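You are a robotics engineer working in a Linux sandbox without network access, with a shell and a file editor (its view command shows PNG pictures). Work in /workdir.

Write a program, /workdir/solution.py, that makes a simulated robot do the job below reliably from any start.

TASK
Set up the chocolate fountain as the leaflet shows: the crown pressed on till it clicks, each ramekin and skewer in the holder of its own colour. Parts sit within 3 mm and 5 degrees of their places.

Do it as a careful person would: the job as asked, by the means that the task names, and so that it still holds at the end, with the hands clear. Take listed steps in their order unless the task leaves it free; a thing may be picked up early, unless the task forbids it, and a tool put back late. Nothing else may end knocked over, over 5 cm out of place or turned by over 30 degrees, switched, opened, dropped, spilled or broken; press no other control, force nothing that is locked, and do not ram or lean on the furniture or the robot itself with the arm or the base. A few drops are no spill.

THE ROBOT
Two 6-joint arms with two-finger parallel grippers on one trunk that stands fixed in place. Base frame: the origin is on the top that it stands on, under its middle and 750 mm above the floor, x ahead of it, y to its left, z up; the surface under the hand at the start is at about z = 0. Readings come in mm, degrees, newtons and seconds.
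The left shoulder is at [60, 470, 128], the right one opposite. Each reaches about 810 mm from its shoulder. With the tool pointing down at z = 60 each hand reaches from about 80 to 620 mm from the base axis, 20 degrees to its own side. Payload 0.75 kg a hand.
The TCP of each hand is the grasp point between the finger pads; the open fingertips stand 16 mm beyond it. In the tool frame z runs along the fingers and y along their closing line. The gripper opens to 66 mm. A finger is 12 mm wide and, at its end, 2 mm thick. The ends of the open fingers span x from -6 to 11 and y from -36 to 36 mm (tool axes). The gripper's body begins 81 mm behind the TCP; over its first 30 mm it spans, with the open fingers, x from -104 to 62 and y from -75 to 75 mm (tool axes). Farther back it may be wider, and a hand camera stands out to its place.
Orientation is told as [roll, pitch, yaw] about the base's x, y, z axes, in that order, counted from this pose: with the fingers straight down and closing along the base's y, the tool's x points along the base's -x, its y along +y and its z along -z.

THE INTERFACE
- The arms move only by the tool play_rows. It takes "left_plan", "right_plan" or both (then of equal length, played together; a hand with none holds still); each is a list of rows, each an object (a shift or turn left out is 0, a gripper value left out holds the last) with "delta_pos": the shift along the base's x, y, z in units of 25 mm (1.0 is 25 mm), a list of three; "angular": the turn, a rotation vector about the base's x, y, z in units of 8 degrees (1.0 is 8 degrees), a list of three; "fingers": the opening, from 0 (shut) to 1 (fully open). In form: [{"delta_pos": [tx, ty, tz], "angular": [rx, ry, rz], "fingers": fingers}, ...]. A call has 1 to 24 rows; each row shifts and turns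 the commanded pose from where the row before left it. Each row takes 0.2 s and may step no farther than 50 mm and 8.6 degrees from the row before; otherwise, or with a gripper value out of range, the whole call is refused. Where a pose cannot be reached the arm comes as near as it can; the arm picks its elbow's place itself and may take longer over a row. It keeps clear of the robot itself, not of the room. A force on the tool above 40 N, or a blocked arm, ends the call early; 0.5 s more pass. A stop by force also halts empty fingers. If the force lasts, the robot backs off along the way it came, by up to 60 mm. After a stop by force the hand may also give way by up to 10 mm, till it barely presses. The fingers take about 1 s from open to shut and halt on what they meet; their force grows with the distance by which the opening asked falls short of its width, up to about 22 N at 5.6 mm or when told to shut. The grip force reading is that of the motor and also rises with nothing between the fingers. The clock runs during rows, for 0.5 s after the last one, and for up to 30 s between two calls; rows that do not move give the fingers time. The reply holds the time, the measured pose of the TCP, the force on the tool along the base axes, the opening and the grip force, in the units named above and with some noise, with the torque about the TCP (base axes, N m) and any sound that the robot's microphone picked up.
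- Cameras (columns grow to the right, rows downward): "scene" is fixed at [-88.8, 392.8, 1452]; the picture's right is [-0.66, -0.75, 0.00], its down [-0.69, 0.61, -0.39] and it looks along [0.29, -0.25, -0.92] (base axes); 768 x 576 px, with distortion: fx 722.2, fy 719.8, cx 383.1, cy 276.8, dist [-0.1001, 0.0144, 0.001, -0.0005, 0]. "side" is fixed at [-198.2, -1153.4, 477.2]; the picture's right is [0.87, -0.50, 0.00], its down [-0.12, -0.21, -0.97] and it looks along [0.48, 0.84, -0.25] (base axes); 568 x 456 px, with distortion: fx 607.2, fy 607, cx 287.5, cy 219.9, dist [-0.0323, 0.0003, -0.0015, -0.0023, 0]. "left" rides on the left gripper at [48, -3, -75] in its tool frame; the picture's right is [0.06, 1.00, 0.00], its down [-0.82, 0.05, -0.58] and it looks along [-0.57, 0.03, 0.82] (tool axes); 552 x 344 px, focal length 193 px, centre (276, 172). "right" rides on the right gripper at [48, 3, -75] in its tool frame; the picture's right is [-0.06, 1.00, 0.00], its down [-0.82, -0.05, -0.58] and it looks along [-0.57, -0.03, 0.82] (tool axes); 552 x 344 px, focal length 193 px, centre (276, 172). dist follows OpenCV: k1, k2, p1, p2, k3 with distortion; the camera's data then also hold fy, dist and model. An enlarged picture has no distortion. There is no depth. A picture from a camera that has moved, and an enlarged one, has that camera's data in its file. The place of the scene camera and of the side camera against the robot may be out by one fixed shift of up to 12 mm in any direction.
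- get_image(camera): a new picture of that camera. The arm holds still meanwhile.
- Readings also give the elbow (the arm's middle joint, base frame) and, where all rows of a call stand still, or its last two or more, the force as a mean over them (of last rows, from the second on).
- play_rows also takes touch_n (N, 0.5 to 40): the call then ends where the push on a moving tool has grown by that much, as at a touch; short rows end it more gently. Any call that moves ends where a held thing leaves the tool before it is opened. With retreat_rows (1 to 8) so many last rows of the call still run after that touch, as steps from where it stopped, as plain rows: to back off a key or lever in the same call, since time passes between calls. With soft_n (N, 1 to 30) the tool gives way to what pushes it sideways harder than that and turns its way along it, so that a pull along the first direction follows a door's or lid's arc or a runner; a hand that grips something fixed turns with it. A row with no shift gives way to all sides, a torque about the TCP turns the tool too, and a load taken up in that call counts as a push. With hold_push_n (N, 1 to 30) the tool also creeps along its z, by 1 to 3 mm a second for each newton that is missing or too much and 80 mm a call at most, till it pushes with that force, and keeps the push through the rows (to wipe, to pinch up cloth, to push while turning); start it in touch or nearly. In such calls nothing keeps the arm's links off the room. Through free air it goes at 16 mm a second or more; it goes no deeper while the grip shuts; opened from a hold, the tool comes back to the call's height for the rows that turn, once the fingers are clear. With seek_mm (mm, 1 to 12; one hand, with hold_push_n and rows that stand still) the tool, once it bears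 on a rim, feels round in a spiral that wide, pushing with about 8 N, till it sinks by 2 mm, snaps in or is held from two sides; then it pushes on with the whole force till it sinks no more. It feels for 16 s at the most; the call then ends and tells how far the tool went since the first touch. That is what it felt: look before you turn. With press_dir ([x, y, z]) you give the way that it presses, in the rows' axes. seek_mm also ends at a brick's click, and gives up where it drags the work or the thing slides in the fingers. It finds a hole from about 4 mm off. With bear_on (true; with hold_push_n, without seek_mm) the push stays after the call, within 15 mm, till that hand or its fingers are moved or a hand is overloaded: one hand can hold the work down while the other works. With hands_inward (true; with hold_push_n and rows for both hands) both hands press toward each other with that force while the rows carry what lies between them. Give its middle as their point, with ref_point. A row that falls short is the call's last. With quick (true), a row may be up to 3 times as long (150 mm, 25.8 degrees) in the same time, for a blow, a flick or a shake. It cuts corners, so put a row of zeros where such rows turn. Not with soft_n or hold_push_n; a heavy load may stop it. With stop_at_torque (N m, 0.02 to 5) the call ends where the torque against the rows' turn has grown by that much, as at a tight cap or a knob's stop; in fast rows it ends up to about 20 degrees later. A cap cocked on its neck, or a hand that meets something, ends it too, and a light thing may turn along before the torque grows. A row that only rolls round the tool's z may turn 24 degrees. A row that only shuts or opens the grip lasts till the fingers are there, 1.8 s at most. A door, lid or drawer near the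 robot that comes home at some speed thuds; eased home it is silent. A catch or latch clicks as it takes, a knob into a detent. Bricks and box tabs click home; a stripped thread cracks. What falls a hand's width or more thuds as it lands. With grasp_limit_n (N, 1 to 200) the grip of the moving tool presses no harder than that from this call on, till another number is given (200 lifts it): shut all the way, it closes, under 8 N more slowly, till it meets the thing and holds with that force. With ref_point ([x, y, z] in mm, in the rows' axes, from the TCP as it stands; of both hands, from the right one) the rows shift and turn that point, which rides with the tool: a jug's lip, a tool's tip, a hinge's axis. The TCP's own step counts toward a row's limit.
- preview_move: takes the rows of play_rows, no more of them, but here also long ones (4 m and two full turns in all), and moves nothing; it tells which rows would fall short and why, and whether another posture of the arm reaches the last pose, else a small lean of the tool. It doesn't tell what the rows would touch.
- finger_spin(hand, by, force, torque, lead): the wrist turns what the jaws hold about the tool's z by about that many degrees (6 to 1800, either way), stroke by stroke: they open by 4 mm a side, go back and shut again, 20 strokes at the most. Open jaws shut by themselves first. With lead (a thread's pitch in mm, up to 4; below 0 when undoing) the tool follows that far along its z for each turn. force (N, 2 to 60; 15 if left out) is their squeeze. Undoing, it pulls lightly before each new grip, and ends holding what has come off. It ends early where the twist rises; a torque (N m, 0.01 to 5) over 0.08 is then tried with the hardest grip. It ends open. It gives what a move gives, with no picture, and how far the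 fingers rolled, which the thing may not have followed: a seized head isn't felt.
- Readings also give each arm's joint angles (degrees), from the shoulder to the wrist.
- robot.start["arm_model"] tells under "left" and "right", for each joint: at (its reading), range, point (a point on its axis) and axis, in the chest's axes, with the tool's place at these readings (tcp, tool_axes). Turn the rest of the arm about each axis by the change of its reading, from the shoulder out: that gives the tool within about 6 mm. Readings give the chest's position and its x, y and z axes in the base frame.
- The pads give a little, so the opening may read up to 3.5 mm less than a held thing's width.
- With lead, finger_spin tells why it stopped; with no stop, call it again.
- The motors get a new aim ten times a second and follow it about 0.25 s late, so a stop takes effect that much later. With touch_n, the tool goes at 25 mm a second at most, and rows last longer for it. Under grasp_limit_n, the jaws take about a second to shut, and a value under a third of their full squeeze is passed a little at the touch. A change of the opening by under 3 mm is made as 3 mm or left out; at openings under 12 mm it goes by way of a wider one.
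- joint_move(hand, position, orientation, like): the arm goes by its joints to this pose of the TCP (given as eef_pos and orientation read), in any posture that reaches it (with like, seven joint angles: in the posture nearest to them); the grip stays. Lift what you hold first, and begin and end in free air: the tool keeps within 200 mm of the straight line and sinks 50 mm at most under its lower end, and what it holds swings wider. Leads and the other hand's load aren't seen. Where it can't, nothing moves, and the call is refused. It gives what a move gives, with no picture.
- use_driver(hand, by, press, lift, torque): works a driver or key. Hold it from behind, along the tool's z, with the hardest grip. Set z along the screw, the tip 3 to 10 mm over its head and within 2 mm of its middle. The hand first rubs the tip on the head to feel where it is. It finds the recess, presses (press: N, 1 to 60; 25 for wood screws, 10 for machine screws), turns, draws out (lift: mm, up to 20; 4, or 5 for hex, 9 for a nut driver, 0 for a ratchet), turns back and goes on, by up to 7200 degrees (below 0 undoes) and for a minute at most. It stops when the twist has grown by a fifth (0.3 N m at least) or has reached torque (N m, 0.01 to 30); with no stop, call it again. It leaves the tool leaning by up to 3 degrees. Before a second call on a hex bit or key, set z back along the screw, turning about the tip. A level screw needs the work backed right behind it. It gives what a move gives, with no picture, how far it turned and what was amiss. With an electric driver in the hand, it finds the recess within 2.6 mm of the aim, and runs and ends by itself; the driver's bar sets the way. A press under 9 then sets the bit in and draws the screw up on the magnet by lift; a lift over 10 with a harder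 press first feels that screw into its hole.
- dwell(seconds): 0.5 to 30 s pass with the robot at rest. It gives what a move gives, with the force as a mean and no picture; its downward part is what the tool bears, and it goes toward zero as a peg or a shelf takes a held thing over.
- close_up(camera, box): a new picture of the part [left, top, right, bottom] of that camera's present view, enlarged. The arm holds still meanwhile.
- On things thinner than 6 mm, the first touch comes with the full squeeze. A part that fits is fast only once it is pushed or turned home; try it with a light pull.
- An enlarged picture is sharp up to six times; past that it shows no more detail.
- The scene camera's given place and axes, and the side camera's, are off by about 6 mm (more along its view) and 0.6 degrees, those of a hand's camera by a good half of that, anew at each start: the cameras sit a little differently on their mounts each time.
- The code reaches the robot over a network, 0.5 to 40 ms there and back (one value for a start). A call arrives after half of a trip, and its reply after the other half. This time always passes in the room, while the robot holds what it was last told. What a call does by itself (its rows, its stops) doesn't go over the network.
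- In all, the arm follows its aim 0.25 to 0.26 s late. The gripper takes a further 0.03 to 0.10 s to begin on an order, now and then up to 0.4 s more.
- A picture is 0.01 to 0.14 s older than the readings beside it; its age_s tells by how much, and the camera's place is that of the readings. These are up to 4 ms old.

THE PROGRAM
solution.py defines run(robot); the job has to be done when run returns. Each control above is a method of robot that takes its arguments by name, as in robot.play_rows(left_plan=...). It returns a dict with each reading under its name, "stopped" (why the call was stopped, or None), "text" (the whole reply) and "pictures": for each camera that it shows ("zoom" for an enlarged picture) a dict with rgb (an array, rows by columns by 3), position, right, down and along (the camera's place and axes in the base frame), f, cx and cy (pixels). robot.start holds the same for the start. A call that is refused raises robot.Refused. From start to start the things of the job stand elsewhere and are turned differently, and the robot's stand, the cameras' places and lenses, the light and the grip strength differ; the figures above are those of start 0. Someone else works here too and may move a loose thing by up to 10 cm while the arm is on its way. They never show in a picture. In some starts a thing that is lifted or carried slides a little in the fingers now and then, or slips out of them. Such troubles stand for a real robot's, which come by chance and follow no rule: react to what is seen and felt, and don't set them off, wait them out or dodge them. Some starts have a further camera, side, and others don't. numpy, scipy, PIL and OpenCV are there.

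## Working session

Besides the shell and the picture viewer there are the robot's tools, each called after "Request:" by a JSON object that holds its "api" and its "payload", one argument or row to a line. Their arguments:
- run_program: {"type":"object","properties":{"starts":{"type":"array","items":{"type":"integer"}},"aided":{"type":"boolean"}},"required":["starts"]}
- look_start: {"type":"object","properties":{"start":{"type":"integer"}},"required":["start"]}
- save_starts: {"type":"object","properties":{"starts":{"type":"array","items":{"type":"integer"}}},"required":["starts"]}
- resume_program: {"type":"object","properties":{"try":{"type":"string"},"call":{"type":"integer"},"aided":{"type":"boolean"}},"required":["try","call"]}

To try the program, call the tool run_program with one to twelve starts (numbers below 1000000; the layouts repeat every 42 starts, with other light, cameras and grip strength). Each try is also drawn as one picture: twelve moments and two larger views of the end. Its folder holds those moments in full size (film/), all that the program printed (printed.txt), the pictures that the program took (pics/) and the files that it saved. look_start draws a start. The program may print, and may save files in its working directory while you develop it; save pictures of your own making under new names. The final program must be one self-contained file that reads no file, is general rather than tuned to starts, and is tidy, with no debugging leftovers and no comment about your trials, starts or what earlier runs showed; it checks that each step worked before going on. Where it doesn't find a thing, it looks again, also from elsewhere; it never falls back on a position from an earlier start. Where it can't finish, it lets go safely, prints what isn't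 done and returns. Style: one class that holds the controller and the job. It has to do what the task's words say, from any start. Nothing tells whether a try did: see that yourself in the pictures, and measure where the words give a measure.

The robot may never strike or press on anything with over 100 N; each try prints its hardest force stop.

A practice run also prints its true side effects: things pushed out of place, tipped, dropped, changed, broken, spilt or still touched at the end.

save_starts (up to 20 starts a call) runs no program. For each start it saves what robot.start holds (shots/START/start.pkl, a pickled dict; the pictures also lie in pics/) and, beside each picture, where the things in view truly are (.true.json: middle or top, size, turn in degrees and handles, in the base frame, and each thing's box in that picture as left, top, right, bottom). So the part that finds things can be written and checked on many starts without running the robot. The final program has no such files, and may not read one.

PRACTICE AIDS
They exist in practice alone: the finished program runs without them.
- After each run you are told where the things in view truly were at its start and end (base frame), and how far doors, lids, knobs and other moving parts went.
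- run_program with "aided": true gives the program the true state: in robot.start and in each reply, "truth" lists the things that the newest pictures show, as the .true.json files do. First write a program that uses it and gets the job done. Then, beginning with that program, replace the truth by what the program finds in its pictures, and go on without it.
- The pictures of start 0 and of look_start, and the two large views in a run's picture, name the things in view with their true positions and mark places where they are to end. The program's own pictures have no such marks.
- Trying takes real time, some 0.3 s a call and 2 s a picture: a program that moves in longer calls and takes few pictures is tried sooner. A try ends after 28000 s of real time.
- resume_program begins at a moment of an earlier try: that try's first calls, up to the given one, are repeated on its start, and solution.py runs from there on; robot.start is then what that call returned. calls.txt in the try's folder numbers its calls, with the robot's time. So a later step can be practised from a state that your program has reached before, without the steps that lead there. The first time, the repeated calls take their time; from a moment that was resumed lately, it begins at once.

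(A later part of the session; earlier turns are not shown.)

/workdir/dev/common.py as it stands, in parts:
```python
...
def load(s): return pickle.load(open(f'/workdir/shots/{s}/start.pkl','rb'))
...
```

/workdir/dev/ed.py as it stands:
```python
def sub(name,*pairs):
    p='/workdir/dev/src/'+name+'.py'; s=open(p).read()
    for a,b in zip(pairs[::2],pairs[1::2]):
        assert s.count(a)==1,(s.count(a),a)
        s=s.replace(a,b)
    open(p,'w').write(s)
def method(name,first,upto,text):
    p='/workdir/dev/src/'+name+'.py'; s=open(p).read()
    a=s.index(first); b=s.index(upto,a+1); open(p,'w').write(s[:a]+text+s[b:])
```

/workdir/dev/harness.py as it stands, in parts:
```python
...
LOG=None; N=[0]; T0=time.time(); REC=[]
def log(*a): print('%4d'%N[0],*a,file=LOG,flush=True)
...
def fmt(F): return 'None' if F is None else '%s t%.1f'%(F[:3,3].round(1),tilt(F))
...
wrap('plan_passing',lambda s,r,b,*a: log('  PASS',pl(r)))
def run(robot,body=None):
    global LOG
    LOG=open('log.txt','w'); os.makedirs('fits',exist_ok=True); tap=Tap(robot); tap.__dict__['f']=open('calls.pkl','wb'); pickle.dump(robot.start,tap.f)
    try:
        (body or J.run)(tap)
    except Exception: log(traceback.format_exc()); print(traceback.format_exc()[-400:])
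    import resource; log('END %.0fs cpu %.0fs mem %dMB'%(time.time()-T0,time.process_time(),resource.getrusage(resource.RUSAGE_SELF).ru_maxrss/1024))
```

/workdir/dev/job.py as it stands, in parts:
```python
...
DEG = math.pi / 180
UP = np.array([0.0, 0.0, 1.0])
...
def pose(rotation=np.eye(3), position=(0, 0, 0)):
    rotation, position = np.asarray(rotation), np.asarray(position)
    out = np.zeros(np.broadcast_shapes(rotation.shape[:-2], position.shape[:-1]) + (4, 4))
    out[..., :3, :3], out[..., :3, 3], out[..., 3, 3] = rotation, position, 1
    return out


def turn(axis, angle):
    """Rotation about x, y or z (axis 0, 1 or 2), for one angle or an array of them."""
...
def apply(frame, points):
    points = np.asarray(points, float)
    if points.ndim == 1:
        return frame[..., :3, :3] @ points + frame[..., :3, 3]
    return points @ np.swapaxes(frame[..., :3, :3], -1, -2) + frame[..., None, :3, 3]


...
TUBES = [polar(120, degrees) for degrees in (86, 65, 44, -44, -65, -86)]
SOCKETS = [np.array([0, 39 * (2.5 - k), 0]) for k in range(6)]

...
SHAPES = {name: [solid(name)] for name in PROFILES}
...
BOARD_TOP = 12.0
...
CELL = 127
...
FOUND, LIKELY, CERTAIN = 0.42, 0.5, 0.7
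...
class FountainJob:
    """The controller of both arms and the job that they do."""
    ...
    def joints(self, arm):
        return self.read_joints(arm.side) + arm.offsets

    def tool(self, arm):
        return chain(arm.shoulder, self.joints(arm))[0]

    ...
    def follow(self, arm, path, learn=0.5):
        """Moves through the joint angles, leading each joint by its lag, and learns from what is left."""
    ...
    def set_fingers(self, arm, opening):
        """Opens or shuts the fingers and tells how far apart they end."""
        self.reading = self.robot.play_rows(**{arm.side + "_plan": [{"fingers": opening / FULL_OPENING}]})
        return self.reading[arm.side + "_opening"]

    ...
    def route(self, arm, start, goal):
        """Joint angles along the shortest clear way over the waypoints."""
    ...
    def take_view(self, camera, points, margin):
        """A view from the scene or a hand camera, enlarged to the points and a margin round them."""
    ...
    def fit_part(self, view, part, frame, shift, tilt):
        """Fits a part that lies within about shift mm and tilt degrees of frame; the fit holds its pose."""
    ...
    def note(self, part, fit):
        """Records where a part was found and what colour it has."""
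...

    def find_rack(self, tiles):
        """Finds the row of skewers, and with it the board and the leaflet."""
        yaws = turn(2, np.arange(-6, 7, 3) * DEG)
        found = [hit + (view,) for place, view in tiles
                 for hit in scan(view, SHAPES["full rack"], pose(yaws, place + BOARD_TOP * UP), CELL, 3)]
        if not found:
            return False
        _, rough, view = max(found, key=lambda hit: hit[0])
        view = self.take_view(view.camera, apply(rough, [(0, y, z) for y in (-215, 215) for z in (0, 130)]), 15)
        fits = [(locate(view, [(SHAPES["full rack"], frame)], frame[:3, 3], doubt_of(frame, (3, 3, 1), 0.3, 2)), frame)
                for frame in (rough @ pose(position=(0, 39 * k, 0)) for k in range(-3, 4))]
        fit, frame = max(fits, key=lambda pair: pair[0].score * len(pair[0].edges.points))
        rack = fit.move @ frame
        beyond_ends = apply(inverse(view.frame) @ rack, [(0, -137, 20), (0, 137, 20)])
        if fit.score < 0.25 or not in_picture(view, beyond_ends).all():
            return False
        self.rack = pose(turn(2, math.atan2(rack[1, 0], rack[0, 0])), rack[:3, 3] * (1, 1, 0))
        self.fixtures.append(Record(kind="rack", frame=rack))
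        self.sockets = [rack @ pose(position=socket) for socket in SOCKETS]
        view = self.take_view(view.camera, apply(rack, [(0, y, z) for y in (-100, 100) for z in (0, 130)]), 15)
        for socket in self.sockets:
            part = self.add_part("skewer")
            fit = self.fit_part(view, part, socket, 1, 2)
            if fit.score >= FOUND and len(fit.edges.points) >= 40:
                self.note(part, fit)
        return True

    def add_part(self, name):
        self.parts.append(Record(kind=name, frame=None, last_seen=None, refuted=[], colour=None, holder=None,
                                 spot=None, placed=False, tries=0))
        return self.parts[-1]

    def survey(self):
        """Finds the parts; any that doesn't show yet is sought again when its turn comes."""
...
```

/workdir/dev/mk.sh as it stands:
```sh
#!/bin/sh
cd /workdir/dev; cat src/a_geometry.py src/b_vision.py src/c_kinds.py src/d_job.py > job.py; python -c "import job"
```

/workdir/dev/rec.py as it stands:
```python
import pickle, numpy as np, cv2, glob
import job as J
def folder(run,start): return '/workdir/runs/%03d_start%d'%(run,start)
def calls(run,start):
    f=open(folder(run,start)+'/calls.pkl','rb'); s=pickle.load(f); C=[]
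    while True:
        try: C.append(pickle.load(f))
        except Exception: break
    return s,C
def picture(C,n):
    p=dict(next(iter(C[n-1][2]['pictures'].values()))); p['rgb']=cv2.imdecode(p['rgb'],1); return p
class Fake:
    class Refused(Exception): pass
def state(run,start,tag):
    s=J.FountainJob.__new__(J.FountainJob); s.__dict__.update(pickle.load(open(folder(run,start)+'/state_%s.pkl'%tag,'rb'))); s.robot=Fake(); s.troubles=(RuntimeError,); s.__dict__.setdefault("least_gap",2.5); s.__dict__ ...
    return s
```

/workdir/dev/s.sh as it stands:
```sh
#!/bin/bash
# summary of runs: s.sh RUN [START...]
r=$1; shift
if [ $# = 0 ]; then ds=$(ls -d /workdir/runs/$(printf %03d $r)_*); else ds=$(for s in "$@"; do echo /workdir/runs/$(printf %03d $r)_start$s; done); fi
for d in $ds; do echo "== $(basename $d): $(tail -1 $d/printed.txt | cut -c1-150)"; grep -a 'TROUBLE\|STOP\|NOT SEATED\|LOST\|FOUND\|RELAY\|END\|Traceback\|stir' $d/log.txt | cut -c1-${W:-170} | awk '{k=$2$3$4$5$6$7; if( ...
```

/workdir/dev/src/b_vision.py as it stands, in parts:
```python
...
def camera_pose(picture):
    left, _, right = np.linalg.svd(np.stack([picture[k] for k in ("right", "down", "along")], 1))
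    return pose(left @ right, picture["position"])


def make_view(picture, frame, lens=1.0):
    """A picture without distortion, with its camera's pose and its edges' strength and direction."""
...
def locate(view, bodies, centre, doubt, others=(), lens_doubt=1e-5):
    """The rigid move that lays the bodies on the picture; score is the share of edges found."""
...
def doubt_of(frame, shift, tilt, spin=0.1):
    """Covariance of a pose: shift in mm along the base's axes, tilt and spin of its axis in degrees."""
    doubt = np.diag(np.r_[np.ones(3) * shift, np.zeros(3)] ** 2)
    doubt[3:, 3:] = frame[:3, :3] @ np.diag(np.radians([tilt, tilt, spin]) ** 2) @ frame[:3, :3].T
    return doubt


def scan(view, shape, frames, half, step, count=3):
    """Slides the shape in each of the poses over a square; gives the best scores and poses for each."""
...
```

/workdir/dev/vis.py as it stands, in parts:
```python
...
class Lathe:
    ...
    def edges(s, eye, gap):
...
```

```bash
cd /workdir/dev && cat > e23.py <<'E'
from ed import *
method('d_job','    def find_rack','    def add_part','''    def find_rack(self, tiles):
        """Finds the row of skewers, and with it the board and the leaflet."""
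        def fit_rack(frame):
            fit = locate(view, [(SHAPES["full rack"], frame)], frame[:3, 3], doubt_of(frame, (3, 3, 1), 0.3, 2))
            return fit.move @ frame

        yaws = turn(2, np.arange(-6, 7, 3) * DEG)
        _, rack, view = max((hit + (view,) for place, view in tiles for hit in scan(
            view, SHAPES["full rack"], pose(yaws, place + BOARD_TOP * UP), CELL, 3)), key=lambda hit: hit[0],
            default=(0, None, None))
        if rack is None:
            return False
        # The row fits nearly as well one socket farther on, so its ends are told by the single skewers.
        row = np.array([(0, SOCKET_PITCH * (k - 5.5), 0) for k in range(12)])
        view = self.take_view(view.camera, apply(rack, np.r_[row, row + 130 * UP]), 15)
        rack, sample = fit_rack(rack), Record(kind="skewer")
        fits = [self.fit_part(view, sample, rack @ pose(position=place), 1.5, 2) for place in row]
        shown = np.convolve([fit.score * (len(fit.edges.points) >= 25) for fit in fits], np.ones(6), "valid")
        if shown.max() < 5.5 * LIKELY:
            return False
        rack = fit_rack(rack @ pose(position=(0, SOCKET_PITCH * (shown.argmax() - 3), 0)))
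        self.rack = pose(turn(2, math.atan2(rack[1, 0], rack[0, 0])), rack[:3, 3] * (1, 1, 0))
        self.fixtures.append(Record(kind="rack", frame=rack))
        self.sockets = [rack @ pose(position=socket) for socket in SOCKETS]
        view = self.take_view(view.camera, apply(rack, [(0, y, z) for y in (-100, 100) for z in (0, 130)]), 15)
        for socket in self.sockets:
            part = self.add_part("skewer")
            fit = self.fit_part(view, part, socket, 1, 2)
            if fit.score >= FOUND and len(fit.edges.points) >= 40:
                self.note(part, fit)
        return True

''')
sub('a_geometry','SOCKETS = [np.array([0, 39 * (2.5 - k), 0]) for k in range(6)]','SOCKET_PITCH = 39\nSOCKETS = [np.array([0, SOCKET_PITCH * (2.5 - k), 0]) for k in range(6)]')
E
python e23.py; ./mk.sh; cat > t37.py <<'E'
from rec import *; import glob,json
np.set_printoptions(suppress=True,precision=2,linewidth=160)
for d in sorted(glob.glob('/workdir/runs/01[789]*')):
    run,start=int(d.split('/')[-1][:3]),int(d.split('start')[1])
    tags=sorted(glob.glob(d+'/state_*.pkl'))
    if not tags: continue
    s=state(run,start,tags[0].split('state_')[1][:-4]); _,C=calls(run,start)
    idx=[i+1 for i,(n,k,r) in enumerate(C[:80]) if n=='close_up' and k['camera']=='scene' and i>20]
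    W=J.WORKSPACE if run>=19 else [np.array([x,y,12.]) for x in (210,460) for y in (-440,-200,40,280,500)]
    def view(n):
        p=picture(C,n); v=J.make_view(p,s.scene_fix@J.camera_pose(p)); v.camera='scene'; return v
    T=[(pl,view(n)) for pl,n in zip(W,idx[1:])]; s.parts=[]; s.fixtures=s.fixtures[:1]
    big=view(idx[1+len(W)]) if (run,start)!=(19,10) else T[11][1]
    s.take_view=lambda *a: big
    old=np.convolve; R=[]
    def conv(a,*k): R.append(np.array(a)); return old(a,*k)
    np.convolve=conv; ok=s.find_rack(T); np.convolve=old
    tr=np.array([t['centre'] for t in json.load(open('/workdir/shots/%d/pics/000_scene.true.json'%start))['things'] if 'skewer' in t['name']])
    print(run,start,ok,(s.rack[:2,3]-tr.mean(0)[:2]).round() if ok else '',len(tr),R[0])
E
python t37.py
```

```text
17 13 True [ 1. -3.] 6 [0.04 0.04 0.1  0.63 0.64 0.73 0.7  0.65 0.73 0.2  0.18 0.18]
17 27 True [ 3. -6.] 6 [0.05 0.18 0.25 0.64 0.64 0.67 0.68 0.71 0.71 0.19 0.18 0.12]
17 3 True [8. 1.] 6 [0.08 0.04 0.1  0.65 0.59 0.62 0.64 0.59 0.67 0.21 0.25 0.2 ]
17 4 True [3. 2.] 6 [0.09 0.19 0.09 0.65 0.63 0.61 0.62 0.61 0.63 0.26 0.21 0.21]
17 5 True [9. 1.] 6 [0.06 0.35 0.24 0.65 0.67 0.76 0.71 0.66 0.69 0.2  0.13 0.18]
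17 9 True [2. 1.] 6 [0.06 0.17 0.3  0.72 0.68 0.74 0.72 0.64 0.7  0.22 0.15 0.19]
18 0 True [-5. -1.] 6 [0.06 0.21 0.23 0.59 0.53 0.57 0.58 0.59 0.63 0.22 0.24 0.18]
18 12 True [8. 6.] 6 [0.11 0.28 0.23 0.74 0.67 0.72 0.66 0.72 0.56 0.21 0.07 0.11]
18 13 True [ 1. -3.] 6 [0.05 0.04 0.09 0.64 0.62 0.72 0.71 0.65 0.72 0.19 0.18 0.28]
18 27 True [ 3. -6.] 6 [0.05 0.15 0.25 0.69 0.62 0.71 0.71 0.66 0.7  0.2  0.17 0.16]
18 3 True [ 7. -0.] 6 [0.08 0.04 0.08 0.65 0.6  0.64 0.65 0.62 0.65 0.24 0.23 0.21]
18 9 True [2. 1.] 6 [0.06 0.16 0.33 0.72 0.67 0.73 0.71 0.7  0.71 0.22 0.15 0.18]
19 0 True [-5. -1.] 6 [0.07 0.17 0.21 0.6  0.55 0.6  0.6  0.58 0.61 0.2  0.19 0.16]
19 1 True [-2.  2.] 6 [0.06 0.07 0.08 0.64 0.66 0.77 0.7  0.75 0.74 0.19 0.17 0.25]
19 10 True [-2. -1.] 6 [0.06 0.19 0.14 0.66 0.62 0.61 0.64 0.58 0.61 0.26 0.2  0.23]
19 2 True [ 4. -3.] 6 [0.03 0.04 0.09 0.61 0.59 0.65 0.59 0.57 0.68 0.28 0.19 0.33]
19 6 True [5. 0.] 6 [0.08 0.08 0.13 0.66 0.61 0.66 0.64 0.64 0.65 0.28 0.16 0.18]
19 7 True [-1.  0.] 6 [0.06 0.28 0.32 0.63 0.61 0.61 0.63 0.69 0.75 0.25 0.17 0.18]
```

```bash
cd /workdir/dev && python - <<'E'
from ed import *
sub('d_job','''        shown = np.convolve([fit.score * (len(fit.edges.points) >= 25) for fit in fits], np.ones(6), "valid")
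        if shown.max() < 5.5 * LIKELY:
''','''        shown = np.convolve([fit.score if len(fit.edges.points) >= 25 else FOUND for fit in fits], np.ones(6), "valid")
        if shown.max() < 6 * LIKELY:
''')
s=open('harness.py').read()
s=s.replace("def run(robot,body=None):\n    global LOG\n",'''def inject(rates,seed):
    """Practice only: lets each part go once, somewhere along its carry, to exercise the recovery."""
    rng=np.random.default_rng(seed); old=J.FountainJob.travel
    def travel(s,arm,goal):
        p=arm.part
        if p and not hasattr(p,'tested'):
            p.tested=True
            if rng.random()<rates.get(p.kind,rates.get('*',0)):
                arm.shoulder=arm.home; path=s.route(arm,s.joints(arm),goal); path=path[:max(1,int(np.ceil(len(path)*rng.random()**.7)))]
                if (np.sign(path[:,4])==np.sign(s.joints(arm)[4])).all():
                    s.follow(arm,path); log('DROP',p.kind,fmt(s.tool(arm)@arm.hold))
                    s.set_fingers(arm,min(66,arm.opening+8)); s.robot.dwell(seconds=1)
                    raise RuntimeError('let go for the test')
        return old(s,arm,goal)
    J.FountainJob.travel=travel
def run(robot,body=None):
    global LOG
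    if os.path.exists('/workdir/dev/drops.txt'):
        start=int(''.join(c for c in os.getcwd().split('start')[-1] if c.isdigit()) or 0); rates=eval(open('/workdir/dev/drops.txt').read()).get(start)
        if rates: inject(rates,start)
''')
open('harness.py','w').write(s)
E
./mk.sh; echo "{14:{'skewer':1},15:{'skewer':1},16:{'skewer':1},17:{'skewer':0,'*':.7},18:{'skewer':0,'*':.7},19:{'skewer':0,'*':.7}}" > drops.txt; sed -i "s/grep -a 'TROUBLE/grep -a 'DROP\\\\|TROUBLE/" s.sh; cat s.sh | tail -1 | cut -c1-200; head -3 ../runs/019_start0/printed.txt; python - <<'E'
import pickle
print(open('/workdir/runs/019_start0/solution.py').read())
E
```

```text
for d in $ds; do echo "== $(basename $d): $(tail -1 $d/printed.txt | cut -c1-150)"; grep -a 'DROP\|TROUBLE\|STOP\|NOT SEATED\|LOST\|FOUND\|RELAY\|END\|Traceback\|stir' $d/log.txt | cut -c1-${W:-170} |
The fountain is set up.
import os; os.environ['OPENBLAS_NUM_THREADS']='1'
import sys; sys.path.insert(0,'/workdir/dev')
from harness import run
```

```bash
cd /workdir; ls; ls dev; cat solution.py; cat dev/drops.txt; wc -l dev/src/* dev/job.py; ls runs | tail -20; cat dev/harness.py
```

```text
dev
pics
runs
shots
solution.py
start0
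__pycache__
a.png
b.png
bundle.py
calib.pkl
common.py
dbg.py
drops.txt
e1.py
e19.py
e2.py
e20.py
e21.py
e22.py
e23.py
e3.py
e4.py
ed.py
harness.py
job.py
lib.py
m.png
m.py
m0.png
m1.png
mk.sh
models0.py
mont.py
o1.txt
o2.txt
plot.py
probe.npz
probe.py
rec.py
replay.py
s.sh
sag.npy
skewers.pkl
src
src_v1
t1.py
t10.py
t11.py
t12.py
t13.py
t14.py
t15.py
t16.py
t17.py
t18.py
t19.py
t2.py
t20.py
t21.py
t22.py
t23.py
t24.py
t25.py
t26.py
t27.py
t28.py
t29.py
t3.py
t30.py
t31.py
t32.py
t33.py
t34.py
t35.py
t36.py
t37.py
t4.py
t5.py
t6.py
t7.py
t8.py
t9.py
vis.py
wrapper.py
import os; os.environ['OPENBLAS_NUM_THREADS']='1'
import sys; sys.path.insert(0,'/workdir/dev')
from harness import run
{14:{'skewer':1},15:{'skewer':1},16:{'skewer':1},17:{'skewer':0,'*':.7},18:{'skewer':0,'*':.7},19:{'skewer':0,'*':.7}}
   276 dev/src/a_geometry.py
   330 dev/src/b_vision.py
    66 dev/src/c_kinds.py
  1267 dev/src/d_job.py
  1939 dev/job.py
  3878 total
015_start8
016_start4
017_start13
017_start27
017_start3
017_start4
017_start5
017_start9
018_start0
018_start12
018_start13
018_start27
018_start3
018_start9
019_start0
019_start1
019_start10
019_start2
019_start6
019_start7
"""Development wrapper: records calls, logs steps and draws every fit."""
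import sys,os,time,pickle,traceback,copy
import numpy as np, cv2
cv2.setNumThreads(1)
import job as J, dbg
LOG=None; N=[0]; T0=time.time(); REC=[]
def log(*a): print('%4d'%N[0],*a,file=LOG,flush=True)
class Tap:
    def __init__(s,robot): s.robot=robot; s.start=robot.start; s.Refused=robot.Refused
    def __getattr__(s,name):
        def call(**kw):
            r=getattr(s.robot,name)(**kw); N[0]+=1
            keep={k:v for k,v in r.items() if k!='pictures'}
            if r.get('pictures'): keep['pictures']={k:{**p,'rgb':cv2.imencode('.jpg',p['rgb'],[1,97,cv2.IMWRITE_JPEG_SAMPLING_FACTOR,cv2.IMWRITE_JPEG_SAMPLING_FACTOR_444])[1]} for k,p in r['pictures'].items()}
            pickle.dump((name,kw,keep),s.f); s.f.flush()
            if r.get('stopped'): log('STOP',r['stopped'])
            for k in r:
                if 'out of reach' in k: log('STOP short',r[k])
            for line in r.get('text','').splitlines():
                if 'sound' in line.lower() or 'heard' in line.lower() or 'note' in line.lower(): log('HEARD',line[:200])
            return r
        return call
def tilt(F): return np.degrees(np.arccos(np.clip(F[2,2],-1,1)))
def fmt(F): return 'None' if F is None else '%s t%.1f'%(F[:3,3].round(1),tilt(F))
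FITS=[]
def shot(view,bodies,others,label):
    im=dbg.overlay(view,bodies,others,size=400); cv2.putText(im,'%d %s'%(N[0],label),(4,16),0,.5,(0,255,255),1,cv2.LINE_AA)
    cv2.imwrite('fits/%04d_%d.jpg'%(N[0],len([f for f in FITS if f==N[0]])),im[...,::-1]); FITS.append(N[0])
def wrap(name,after=None,before=None):
    old=getattr(J.FountainJob,name)
    def new(s,*a,**k):
        b=before(s,*a,**k) if before else None
        r=old(s,*a,**k)
        if after: after(s,r,b,*a,**k)
        return r
    setattr(J.FountainJob,name,new)
LAST={}
oldloc=J.locate
def locate(view,bodies,centre,doubt,others=(),**k):
    f=oldloc(view,bodies,centre,doubt,others,**k); LAST.update(view=view,bodies=bodies,fit=f,others=others)
    who=sys._getframe(1).f_code.co_name
    if who not in('fit_part','find_rack','find_base','<listcomp>'):
        log('   locate',who,bodies[0][0][0].name,'score %.2f n %d'%(f.score,len(f.edges.points)),f.motion[:3].round(1),np.degrees(f.motion[3:6]).round(2),'sd',np.sqrt(np.diag(f.doubt))[:3] if f.score else '')
        shot(view,[(s,f.move@F) for s,F in bodies],others,'%s %.2f'%(who,f.score))
    return f
J.locate=locate
def a_fit(s,r,b,view,part,frame,shift,tl):
    who=sys._getframe(2).f_code.co_name; name=part.kind
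    if who in('<listcomp>','search','<genexpr>','fit_lying','fit_upright'): return
    if who=='review' and r.score>.55: return
    if who=='look_closer': who=sys._getframe(3).f_code.co_name
    log('   fit',who,view.camera,name,'%.2f n%d'%(r.score,len(r.edges.points)),fmt(r.frame),'moved',(J.middle(name,r.frame)-J.middle(name,frame)).round(1),'%.1fdeg'%np.degrees(J.angle_between(r.frame[:3,2],frame[:3,2])))
    shot(view,[(J.SHAPES[name],r.frame)],s.others([part]),'%s %.2f'%(name,r.score))
wrap('fit_part',a_fit)
def state(s): return {k:v for k,v in s.__dict__.items() if k not in('robot','troubles')}
def dump(s,tag): pickle.dump(state(s),open('state_%s.pkl'%tag,'wb'))
def a_cal(s,r,b):
    for a in s.arms.values(): log('CAL',a.side,np.degrees(a.offsets),a.home-J.SHOULDERS[a.side],a.mount[:3,3]-a.told_mount[:3,3],'%.4f'%a.lens)
    log('CAL base',fmt(s.base.frame),'%.0fs'%(time.time()-T0))
wrap('calibrate',a_cal)
def a_survey(s,r,b):
    log('SURVEY rack',fmt(s.rack),'%.0fs'%(time.time()-T0))
    for p in s.parts: log('  ',p.kind,None if p.frame is None else (J.middle(p.kind,p.frame).round(0),round(float(tilt(p.frame)))),p.colour if p.kind in('ramekin','skewer') else '',p.holder)
wrap('survey',a_survey)
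def b_inst(s,part): log('INSTALL',part.kind,fmt(part.frame),'%.0fs'%(time.time()-T0)); dump(s,'%04d'%N[0])
wrap('install',None,b_inst)
oldcs=J.FountainJob.check_seated
def cs(s,part):
    off=J.inverse(s.seat(part))@part.frame if part.frame is not None else None; r=oldcs(s,part)
    if off is None or J.norm(off[:3,3])<40: log('DONE' if r else 'NOT SEATED',part.kind,fmt(off))
    return r
J.FountainJob.check_seated=cs
def pl(r): return (r.arm.side,r.lean,round(float(r.cost),1)) if r.cost<np.inf else None
def a_plan(s,r,b,part,*a,**k):
    if sys._getframe(2).f_code.co_name not in('plan_relay','plan_passing'): log('  plan',pl(r),'%.1fs'%(time.time()-b))
wrap('plan',a_plan,lambda s,*a,**k: time.time())
wrap('plan_relay',lambda s,r,b,*a: log('  RELAY',pl(r),fmt(getattr(r,'spot',None)),'%.1fs'%(time.time()-b)),lambda s,*a,**k: time.time())
def a_settle(s,r,b,arm,goal,point,*a): log('  settle',N[0]-b,(J.apply(s.tool(arm),point)-J.apply(goal,point)).round(1))
wrap('settle',a_settle,lambda s,*a:N[0])
wrap('set_fingers',lambda s,r,b,arm,o: log('  grip',o,'->',r) if o==0 else 0)
def a_press(s,r,b,arm,height,aside=0,stir=0): log('  stir' if stir else '  push','to %.0f h %.1f'%(height,r),'off',(J.apply(s.tool(arm),arm.hold[:3,3])-s.seat(arm.part)[:3,3])[:2].round(1),'F',s.reading[arm.side+'_ft_force'])
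wrap('press',a_press)
def attempt(s,step,*a):
    try: step(*a)
    except s.troubles as t:
        s.last_trouble=str(t); log('TROUBLE',repr(t),'<',' '.join(f.name for f in traceback.extract_tb(t.__traceback__) if f.name not in('new','attempt')))
        if not isinstance(t,RuntimeError): log(traceback.format_exc())
        dump(s,'%04dt'%N[0]); return False
    return True
J.FountainJob.attempt=attempt
wrap('lose',None,lambda s,p: log('LOST',p.kind,fmt(p.frame))) if 0 else None
oldlose=J.FountainJob.lose
J.FountainJob.lose=staticmethod(lambda p: (log('LOST',p.kind,fmt(p.frame)),oldlose(p))[1])
wrap('find_again',lambda s,r,b,p: log('FOUND',p.kind,fmt(p.frame),p.holder))
wrap('travel',lambda s,r,b,arm,goal: log('  travel',arm.side,np.degrees(goal).round(),'err',(s.tool(arm)[:3,3]-J.chain(arm.shoulder,goal)[0][:3,3]).round(1)))
wrap('swing',lambda s,r,b,arm,goal: log('  swing',arm.side,np.degrees(goal).round(),np.degrees(s.joints(arm)).round()))
oldend=J.shaft_end
def shaft_end(view,frame):
    e=oldend(view,frame); log('  tip',e); F=J.inverse(view.frame)@frame
    z=np.arange(90,-42,-.33); side=np.cross(F[:3,2],F[:3,3]); side/=J.norm(side)
    im=cv2.remap(view.rgb,J.pixels(view,J.apply(F,z[:,None]*J.UP)[:,None]+np.arange(-9,9.1,.3)[:,None]*side).astype(np.float32),None,cv2.INTER_LINEAR)[...,::-1].copy()
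    if e is not None: k=int((92.3-e)/.33); im[k,:18]=im[k,-18:]=(0,255,0)
    cv2.putText(im,'%d'%N[0],(2,12),0,.4,(255,255,255)); cv2.putText(im,'%.0f'%e if e is not None else '-',(2,30),0,.4,(255,255,255)); cv2.imwrite('fits/tip%04d.png'%N[0],im)
    return e
J.shaft_end=shaft_end
wrap('is_genuine',lambda s,r,b,p,f: 0 if r or f.score<.5 else log('  not genuine',p.kind,'%.2f'%f.score,fmt(f.frame)))
def a_note(s,r,b,p,f):
    if p.kind!='skewer' or s.holder_colours and p.last_seen is not None:
        log('  note',p.kind,'%.2f'%f.score,fmt(p.frame),'slid',(p.frame[2,3]-f.frame[2,3]).round())
        if tilt(f.frame)>5 or p.last_seen is not None: shot(f.view,[(J.SHAPES[p.kind],f.frame)],s.others([p]),'note %s %.2f'%(p.kind,f.score))
wrap('note',a_note)
wrap('oddities',lambda s,r,b,t: log('  odd',[(round(float(o[0]),2),*o[1][:2].astype(int).tolist()) for o in r]))
wrap('plan_passing',lambda s,r,b,*a: log('  PASS',pl(r)))
def inject(rates,seed):
    """Practice only: lets each part go once, somewhere along its carry, to exercise the recovery."""
    rng=np.random.default_rng(seed); old=J.FountainJob.travel
    def travel(s,arm,goal):
        p=arm.part
        if p and not hasattr(p,'tested'):
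            p.tested=True
            if rng.random()<rates.get(p.kind,rates.get('*',0)):
                arm.shoulder=arm.home; path=s.route(arm,s.joints(arm),goal); path=path[:max(1,int(np.ceil(len(path)*rng.random()**.7)))]
                if (np.sign(path[:,4])==np.sign(s.joints(arm)[4])).all():
                    s.follow(arm,path); log('DROP',p.kind,fmt(s.tool(arm)@arm.hold))
                    s.set_fingers(arm,min(66,arm.opening+8)); s.robot.dwell(seconds=1)
                    raise RuntimeError('let go for the test')
        return old(s,arm,goal)
    J.FountainJob.travel=travel
def run(robot,body=None):
    global LOG
    if os.path.exists('/workdir/dev/drops.txt'):
        start=int(''.join(c for c in os.getcwd().split('start')[-1] if c.isdigit()) or 0); rates=eval(open('/workdir/dev/drops.txt').read()).get(start)
        if rates: inject(rates,start)
    LOG=open('log.txt','w'); os.makedirs('fits',exist_ok=True); tap=Tap(robot); tap.__dict__['f']=open('calls.pkl','wb'); pickle.dump(robot.start,tap.f)
    try:
        (body or J.run)(tap)
    except Exception: log(traceback.format_exc()); print(traceback.format_exc()[-400:])
    import resource; log('END %.0fs cpu %.0fs mem %dMB'%(time.time()-T0,time.process_time(),resource.getrusage(resource.RUSAGE_SELF).ru_maxrss/1024))
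```

Request:
{"api": "run_program", "payload": {
  "starts": [14,15,16,17,18,19]
}}

```text
start 14: the program ran to its end; ended at 1264 s after 759 calls; force stops 0; side effects: none; picture: runs/020_start14/film.png
truly, at the start (base frame, mm): fountain base middle [397.0, 21.0, 54.0], turned -90.0 degrees; fountain basin middle [456.0, 258.0, 32.0], turned -90.0 degrees; auger middle [497.0, 393.0, 95.0], turned -90.0 degrees; fountain tower middle [410.0, -179.0, 77.0], turned -90.0 degrees; large tier middle [274.0, 371.0, 27.0], turned 168.0 degrees; medium tier middle [289.0, 238.0, 25.0], turned 1.0 degrees; small tier middle [410.0, -267.0, 24.0], turned -90.0 degrees; strawberry ramekin middle [326.0, -196.0, 34.0], turned -104.0 degrees; sponge ramekin middle [265.0, -382.0, 34.0], turned -65.0 degrees; marshmallow ramekin middle [247.0, -230.0, 34.0], turned 0.0 degrees; dipping skewer middle [505.0, -194.0, 88.0], turned -90.0 degrees; dipping skewer middle [502.0, -352.0, 88.0], turned -90.0 degrees; dipping skewer middle [502.0, -274.0, 88.0], turned -90.0 degrees; dipping skewer middle [505.0, -158.0, 88.0], turned -90.0 degrees; dipping skewer middle [506.0, -312.0, 88.0], turned -90.0 degrees; dipping skewer middle [505.0, -236.0, 88.0], turned -90.0 degrees
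truly, at the end (base frame, mm): fountain base middle [397.0, 22.0, 54.0], turned -90.0 degrees; fountain basin middle [397.0, 22.0, 98.0], turned -106.0 degrees; auger middle [398.0, 22.0, 153.0], turned -162.0 degrees; fountain tower middle [395.0, -14.0, 162.0], turned 6.0 degrees; large tier middle [274.0, 371.0, 27.0], turned 167.0 degrees; medium tier middle [289.0, 238.0, 25.0], turned 1.0 degrees; small tier middle [410.0, -267.0, 24.0], turned -90.0 degrees; strawberry ramekin middle [321.0, 95.0, 46.0], turned -143.0 degrees; sponge ramekin middle [293.0, 22.0, 46.0], turned -35.0 degrees; marshmallow ramekin middle [322.0, -51.0, 46.0], turned 9.0 degrees; dipping skewer middle [505.0, -193.0, 88.0], turned -90.0 degrees; dipping skewer middle [502.0, -352.0, 88.0], turned -90.0 degrees; dipping skewer middle [502.0, -274.0, 88.0], turned -90.0 degrees; dipping skewer middle [505.0, -159.0, 88.0], turned -90.0 degrees; dipping skewer middle [506.0, -311.0, 88.0], turned -90.0 degrees; dipping skewer middle [505.0, -236.0, 88.0], turned -90.0 degrees
Not in place: tower, large tier, medium tier, small tier, crown, skewer, skewer, skewer, skewer, skewer, skewer - no grip suits the tower

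start 15: the program ran to its end; ended at 1675 s after 1498 calls; force stops 0; side effects: none; picture: runs/020_start15/film.png
truly, at the start (base frame, mm): fountain base middle [347.0, 71.0, 54.0], turned -90.0 degrees; fountain basin middle [406.0, 308.0, 32.0], turned -90.0 degrees; auger middle [447.0, 443.0, 95.0], turned -90.0 degrees; fountain tower middle [360.0, -129.0, 77.0], turned -90.0 degrees; large tier middle [218.0, 433.0, 27.0], turned 11.0 degrees; medium tier middle [259.0, 294.0, 25.0], turned 5.0 degrees; small tier middle [360.0, -217.0, 24.0], turned -90.0 degrees; strawberry ramekin middle [280.0, -136.0, 34.0], turned 5.0 degrees; sponge ramekin middle [149.0, -298.0, 27.0], turned 97.0 degrees; marshmallow ramekin middle [232.0, -211.0, 34.0], turned -3.0 degrees; dipping skewer middle [455.0, -143.0, 88.0], turned -90.0 degrees; dipping skewer middle [452.0, -302.0, 88.0], turned -90.0 degrees; dipping skewer middle [452.0, -224.0, 88.0], turned -90.0 degrees; dipping skewer middle [455.0, -108.0, 88.0], turned -90.0 degrees; dipping skewer middle [456.0, -261.0, 88.0], turned -90.0 degrees; dipping skewer middle [455.0, -186.0, 88.0], turned -90.0 degrees
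truly, at the end (base frame, mm): fountain base middle [347.0, 72.0, 54.0], turned -90.0 degrees; fountain basin middle [347.0, 72.0, 98.0], turned -120.0 degrees; auger middle [347.0, 72.0, 153.0], turned -143.0 degrees; fountain tower middle [347.0, 72.0, 147.0], turned -80.0 degrees; large tier middle [346.0, 72.0, 136.0], turned 100.0 degrees; medium tier middle [346.0, 72.0, 165.0], turned -45.0 degrees; small tier middle [347.0, 72.0, 191.0], turned -98.0 degrees; strawberry ramekin middle [272.0, 145.0, 46.0], turned 14.0 degrees; sponge ramekin middle [243.0, 72.0, 46.0], turned -34.0 degrees; marshmallow ramekin middle [272.0, -1.0, 46.0], turned 7.0 degrees; dipping skewer middle [359.0, 191.0, 88.0], turned -178.0 degrees; dipping skewer middle [24.0, -38.0, 6.0], turned -174.0 degrees; dipping skewer middle [434.0, 152.0, 88.0], turned -178.0 degrees; dipping skewer middle [433.0, -8.0, 88.0], turned -135.0 degrees; dipping skewer middle [397.0, -34.0, 88.0], turned 0.0 degrees; dipping skewer middle [330.0, -44.0, 30.0], turned 134.0 degrees
Not in place: skewer, skewer - no grip suits the skewer

start 16: the program ran to its end; ended at 1992 s after 1954 calls; force stops 0; side effects: none; picture: runs/020_start16/film.png
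truly, at the start (base frame, mm): fountain base middle [347.0, 71.0, 54.0], turned -90.0 degrees; fountain basin middle [406.0, 308.0, 32.0], turned -90.0 degrees; auger middle [447.0, 443.0, 95.0], turned -90.0 degrees; fountain tower middle [360.0, -129.0, 77.0], turned -90.0 degrees; large tier middle [287.0, 494.0, 26.0], turned 106.0 degrees; medium tier middle [268.0, 292.0, 25.0], turned -96.0 degrees; small tier middle [359.0, -292.0, 24.0], turned -78.0 degrees; strawberry ramekin middle [147.0, -321.0, 27.0], turned 82.0 degrees; sponge ramekin middle [232.0, -214.0, 34.0], turned 36.0 degrees; marshmallow ramekin middle [243.0, -119.0, 34.0], turned 133.0 degrees; dipping skewer middle [455.0, -143.0, 88.0], turned -90.0 degrees; dipping skewer middle [452.0, -302.0, 88.0], turned -90.0 degrees; dipping skewer middle [452.0, -224.0, 88.0], turned -90.0 degrees; dipping skewer middle [455.0, -108.0, 88.0], turned -90.0 degrees; dipping skewer middle [456.0, -261.0, 88.0], turned -90.0 degrees; dipping skewer middle [455.0, -186.0, 88.0], turned -90.0 degrees
truly, at the end (base frame, mm): fountain base middle [347.0, 71.0, 54.0], turned -90.0 degrees; fountain basin middle [346.0, 71.0, 98.0], turned -124.0 degrees; auger middle [347.0, 71.0, 153.0], turned -131.0 degrees; fountain tower middle [347.0, 70.0, 147.0], turned -82.0 degrees; large tier middle [347.0, 69.0, 136.0], turned 25.0 degrees; medium tier middle [346.0, 69.0, 165.0], turned -105.0 degrees; small tier middle [346.0, 70.0, 191.0], turned 26.0 degrees; strawberry ramekin middle [271.0, 144.0, 46.0], turned -167.0 degrees; sponge ramekin middle [243.0, 72.0, 46.0], turned 21.0 degrees; marshmallow ramekin middle [272.0, -2.0, 46.0], turned 143.0 degrees; dipping skewer middle [354.0, 192.0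, 88.0], turned 146.0 degrees; dipping skewer middle [396.0, 181.0, 88.0], turned -70.0 degrees; dipping skewer middle [527.0, -192.0, 17.0], turned -75.0 degrees; dipping skewer middle [495.0, 20.0, 8.0], turned -180.0 degrees; dipping skewer middle [498.0, -148.0, 18.0], turned -176.0 degrees; dipping skewer middle [353.0, -48.0, 88.0], turned -93.0 degrees
Not in place: skewer, skewer, skewer - the skewer is not where it was

start 17: the program ran to its end; ended at 401 s after 269 calls; force stops 0; side effects: none; picture: runs/020_start17/film.png
truly, at the start (base frame, mm): fountain base middle [297.0, 71.0, 54.0], turned -90.0 degrees; fountain basin middle [356.0, 308.0, 32.0], turned -90.0 degrees; auger middle [397.0, 443.0, 95.0], turned -90.0 degrees; fountain tower middle [310.0, -129.0, 77.0], turned -90.0 degrees; large tier middle [252.0, 481.0, 27.0], turned 66.0 degrees; medium tier middle [167.0, 346.0, 25.0], turned 179.0 degrees; small tier middle [280.0, -204.0, 24.0], turned 94.0 degrees; strawberry ramekin middle [218.0, -124.0, 34.0], turned -90.0 degrees; sponge ramekin middle [126.0, -201.0, 28.0], turned -43.0 degrees; marshmallow ramekin middle [164.0, -312.0, 34.0], turned -9.0 degrees; dipping skewer middle [405.0, -143.0, 88.0], turned -90.0 degrees; dipping skewer middle [402.0, -302.0, 88.0], turned -90.0 degrees; dipping skewer middle [402.0, -224.0, 88.0], turned -90.0 degrees; dipping skewer middle [405.0, -108.0, 88.0], turned -90.0 degrees; dipping skewer middle [406.0, -261.0, 88.0], turned -90.0 degrees; dipping skewer middle [405.0, -186.0, 88.0], turned -90.0 degrees
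truly, at the end (base frame, mm): fountain base middle [297.0, 70.0, 54.0], turned -90.0 degrees; fountain basin middle [356.0, 308.0, 32.0], turned -90.0 degrees; auger middle [397.0, 443.0, 95.0], turned -90.0 degrees; fountain tower middle [310.0, -129.0, 77.0], turned -90.0 degrees; large tier middle [252.0, 481.0, 27.0], turned 66.0 degrees; medium tier middle [167.0, 346.0, 25.0], turned 179.0 degrees; small tier middle [280.0, -204.0, 24.0], turned 94.0 degrees; strawberry ramekin middle [221.0, 142.0, 46.0], turned -70.0 degrees; sponge ramekin middle [126.0, -201.0, 28.0], turned -43.0 degrees; marshmallow ramekin middle [222.0, -4.0, 46.0], turned -52.0 degrees; dipping skewer middle [405.0, -143.0, 88.0], turned -90.0 degrees; dipping skewer middle [402.0, -302.0, 88.0], turned -90.0 degrees; dipping skewer middle [402.0, -224.0, 88.0], turned -90.0 degrees; dipping skewer middle [405.0, -109.0, 88.0], turned -90.0 degrees; dipping skewer middle [406.0, -262.0, 88.0], turned -90.0 degrees; dipping skewer middle [405.0, -187.0, 88.0], turned -90.0 degrees
Not in place: ramekin, basin, auger, tower, large tier, medium tier, small tier, crown, skewer, skewer, skewer, skewer, skewer, skewer - the arm was stopped: it can't reach there

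start 18: the program ran to its end; ended at 1002 s after 801 calls; force stops 0; side effects: none; picture: runs/020_start18/film.png
truly, at the start (base frame, mm): fountain base middle [347.0, 71.0, 54.0], turned -90.0 degrees; fountain basin middle [406.0, 308.0, 32.0], turned -90.0 degrees; auger middle [447.0, 443.0, 95.0], turned -90.0 degrees; fountain tower middle [360.0, -129.0, 77.0], turned -90.0 degrees; large tier middle [312.0, 504.0, 24.0], turned 134.0 degrees; medium tier middle [195.0, 324.0, 25.0], turned 48.0 degrees; small tier middle [345.0, -247.0, 24.0], turned -162.0 degrees; strawberry ramekin middle [288.0, -341.0, 34.0], turned 54.0 degrees; sponge ramekin middle [202.0, -143.0, 34.0], turned 114.0 degrees; marshmallow ramekin middle [157.0, -329.0, 27.0], turned -87.0 degrees; dipping skewer middle [455.0, -143.0, 88.0], turned -90.0 degrees; dipping skewer middle [452.0, -302.0, 88.0], turned -90.0 degrees; dipping skewer middle [452.0, -224.0, 88.0], turned -90.0 degrees; dipping skewer middle [455.0, -108.0, 88.0], turned -90.0 degrees; dipping skewer middle [456.0, -261.0, 88.0], turned -90.0 degrees; dipping skewer middle [455.0, -186.0, 88.0], turned -90.0 degrees
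truly, at the end (base frame, mm): fountain base middle [347.0, 71.0, 54.0], turned -90.0 degrees; fountain basin middle [349.0, 72.0, 98.0], turned -179.0 degrees; auger middle [348.0, 71.0, 153.0], turned -100.0 degrees; fountain tower middle [349.0, 72.0, 147.0], turned -8.0 degrees; large tier middle [350.0, 72.0, 136.0], turned 102.0 degrees; medium tier middle [349.0, 72.0, 165.0], turned 78.0 degrees; small tier middle [349.0, 72.0, 191.0], turned -40.0 degrees; strawberry ramekin middle [272.0, 144.0, 46.0], turned 56.0 degrees; sponge ramekin middle [243.0, 71.0, 46.0], turned 94.0 degrees; marshmallow ramekin middle [273.0, -1.0, 46.0], turned 52.0 degrees; dipping skewer middle [353.0, 190.0, 88.0], turned 30.0 degrees; dipping skewer middle [395.0, 182.0, 88.0], turned 29.0 degrees; dipping skewer middle [435.0, 152.0, 88.0], turned 40.0 degrees; dipping skewer middle [433.0, -13.0, 88.0], turned -120.0 degrees; dipping skewer middle [395.0, -37.0, 88.0], turned -70.0 degrees; dipping skewer middle [354.0, -46.0, 88.0], turned -100.0 degrees
The fountain is set up.

start 19: the program ran to its end; ended at 3843 s after 2511 calls; force stops 2, the hardest at 44 N; side effects: none; picture: runs/020_start19/film.png
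truly, at the start (base frame, mm): fountain base middle [397.0, 71.0, 54.0], turned -90.0 degrees; fountain basin middle [456.0, 308.0, 32.0], turned -90.0 degrees; auger middle [497.0, 443.0, 95.0], turned -90.0 degrees; fountain tower middle [425.0, -133.0, 77.0], turned -86.0 degrees; large tier middle [357.0, 426.0, 27.0], turned -90.0 degrees; medium tier middle [273.0, 270.0, 25.0], turned 3.0 degrees; small tier middle [410.0, -217.0, 24.0], turned -90.0 degrees; strawberry ramekin middle [323.0, -315.0, 34.0], turned 49.0 degrees; sponge ramekin middle [207.0, -249.0, 27.0], turned 82.0 degrees; marshmallow ramekin middle [319.0, -198.0, 34.0], turned 99.0 degrees; dipping skewer middle [505.0, -143.0, 88.0], turned -90.0 degrees; dipping skewer middle [502.0, -302.0, 88.0], turned -90.0 degrees; dipping skewer middle [502.0, -224.0, 88.0], turned -90.0 degrees; dipping skewer middle [505.0, -108.0, 88.0], turned -90.0 degrees; dipping skewer middle [506.0, -261.0, 88.0], turned -90.0 degrees; dipping skewer middle [505.0, -186.0, 88.0], turned -90.0 degrees
truly, at the end (base frame, mm): fountain base middle [397.0, 71.0, 54.0], turned -90.0 degrees; fountain basin middle [456.0, 308.0, 32.0], turned -90.0 degrees; auger middle [497.0, 443.0, 95.0], turned -90.0 degrees; fountain tower middle [425.0, -133.0, 77.0], turned -86.0 degrees; large tier middle [357.0, 426.0, 27.0], turned -90.0 degrees; medium tier middle [273.0, 270.0, 25.0], turned 3.0 degrees; small tier middle [410.0, -217.0, 24.0], turned -90.0 degrees; strawberry ramekin middle [323.0, -315.0, 34.0], turned 49.0 degrees; sponge ramekin middle [207.0, -249.0, 27.0], turned 82.0 degrees; marshmallow ramekin middle [319.0, -198.0, 34.0], turned 99.0 degrees; dipping skewer middle [505.0, -143.0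, 88.0], turned -90.0 degrees; dipping skewer middle [502.0, -302.0, 88.0], turned -90.0 degrees; dipping skewer middle [502.0, -224.0, 88.0], turned -90.0 degrees; dipping skewer middle [505.0, -108.0, 88.0], turned -90.0 degrees; dipping skewer middle [506.0, -261.0, 88.0], turned -90.0 degrees; dipping skewer middle [505.0, -186.0, 88.0], turned -90.0 degrees
Not in place: ramekin, ramekin, ramekin, basin, auger, tower, large tier, medium tier, small tier, crown, skewer, skewer, skewer, skewer, skewer, skewer - the ramekin is not where it was
```

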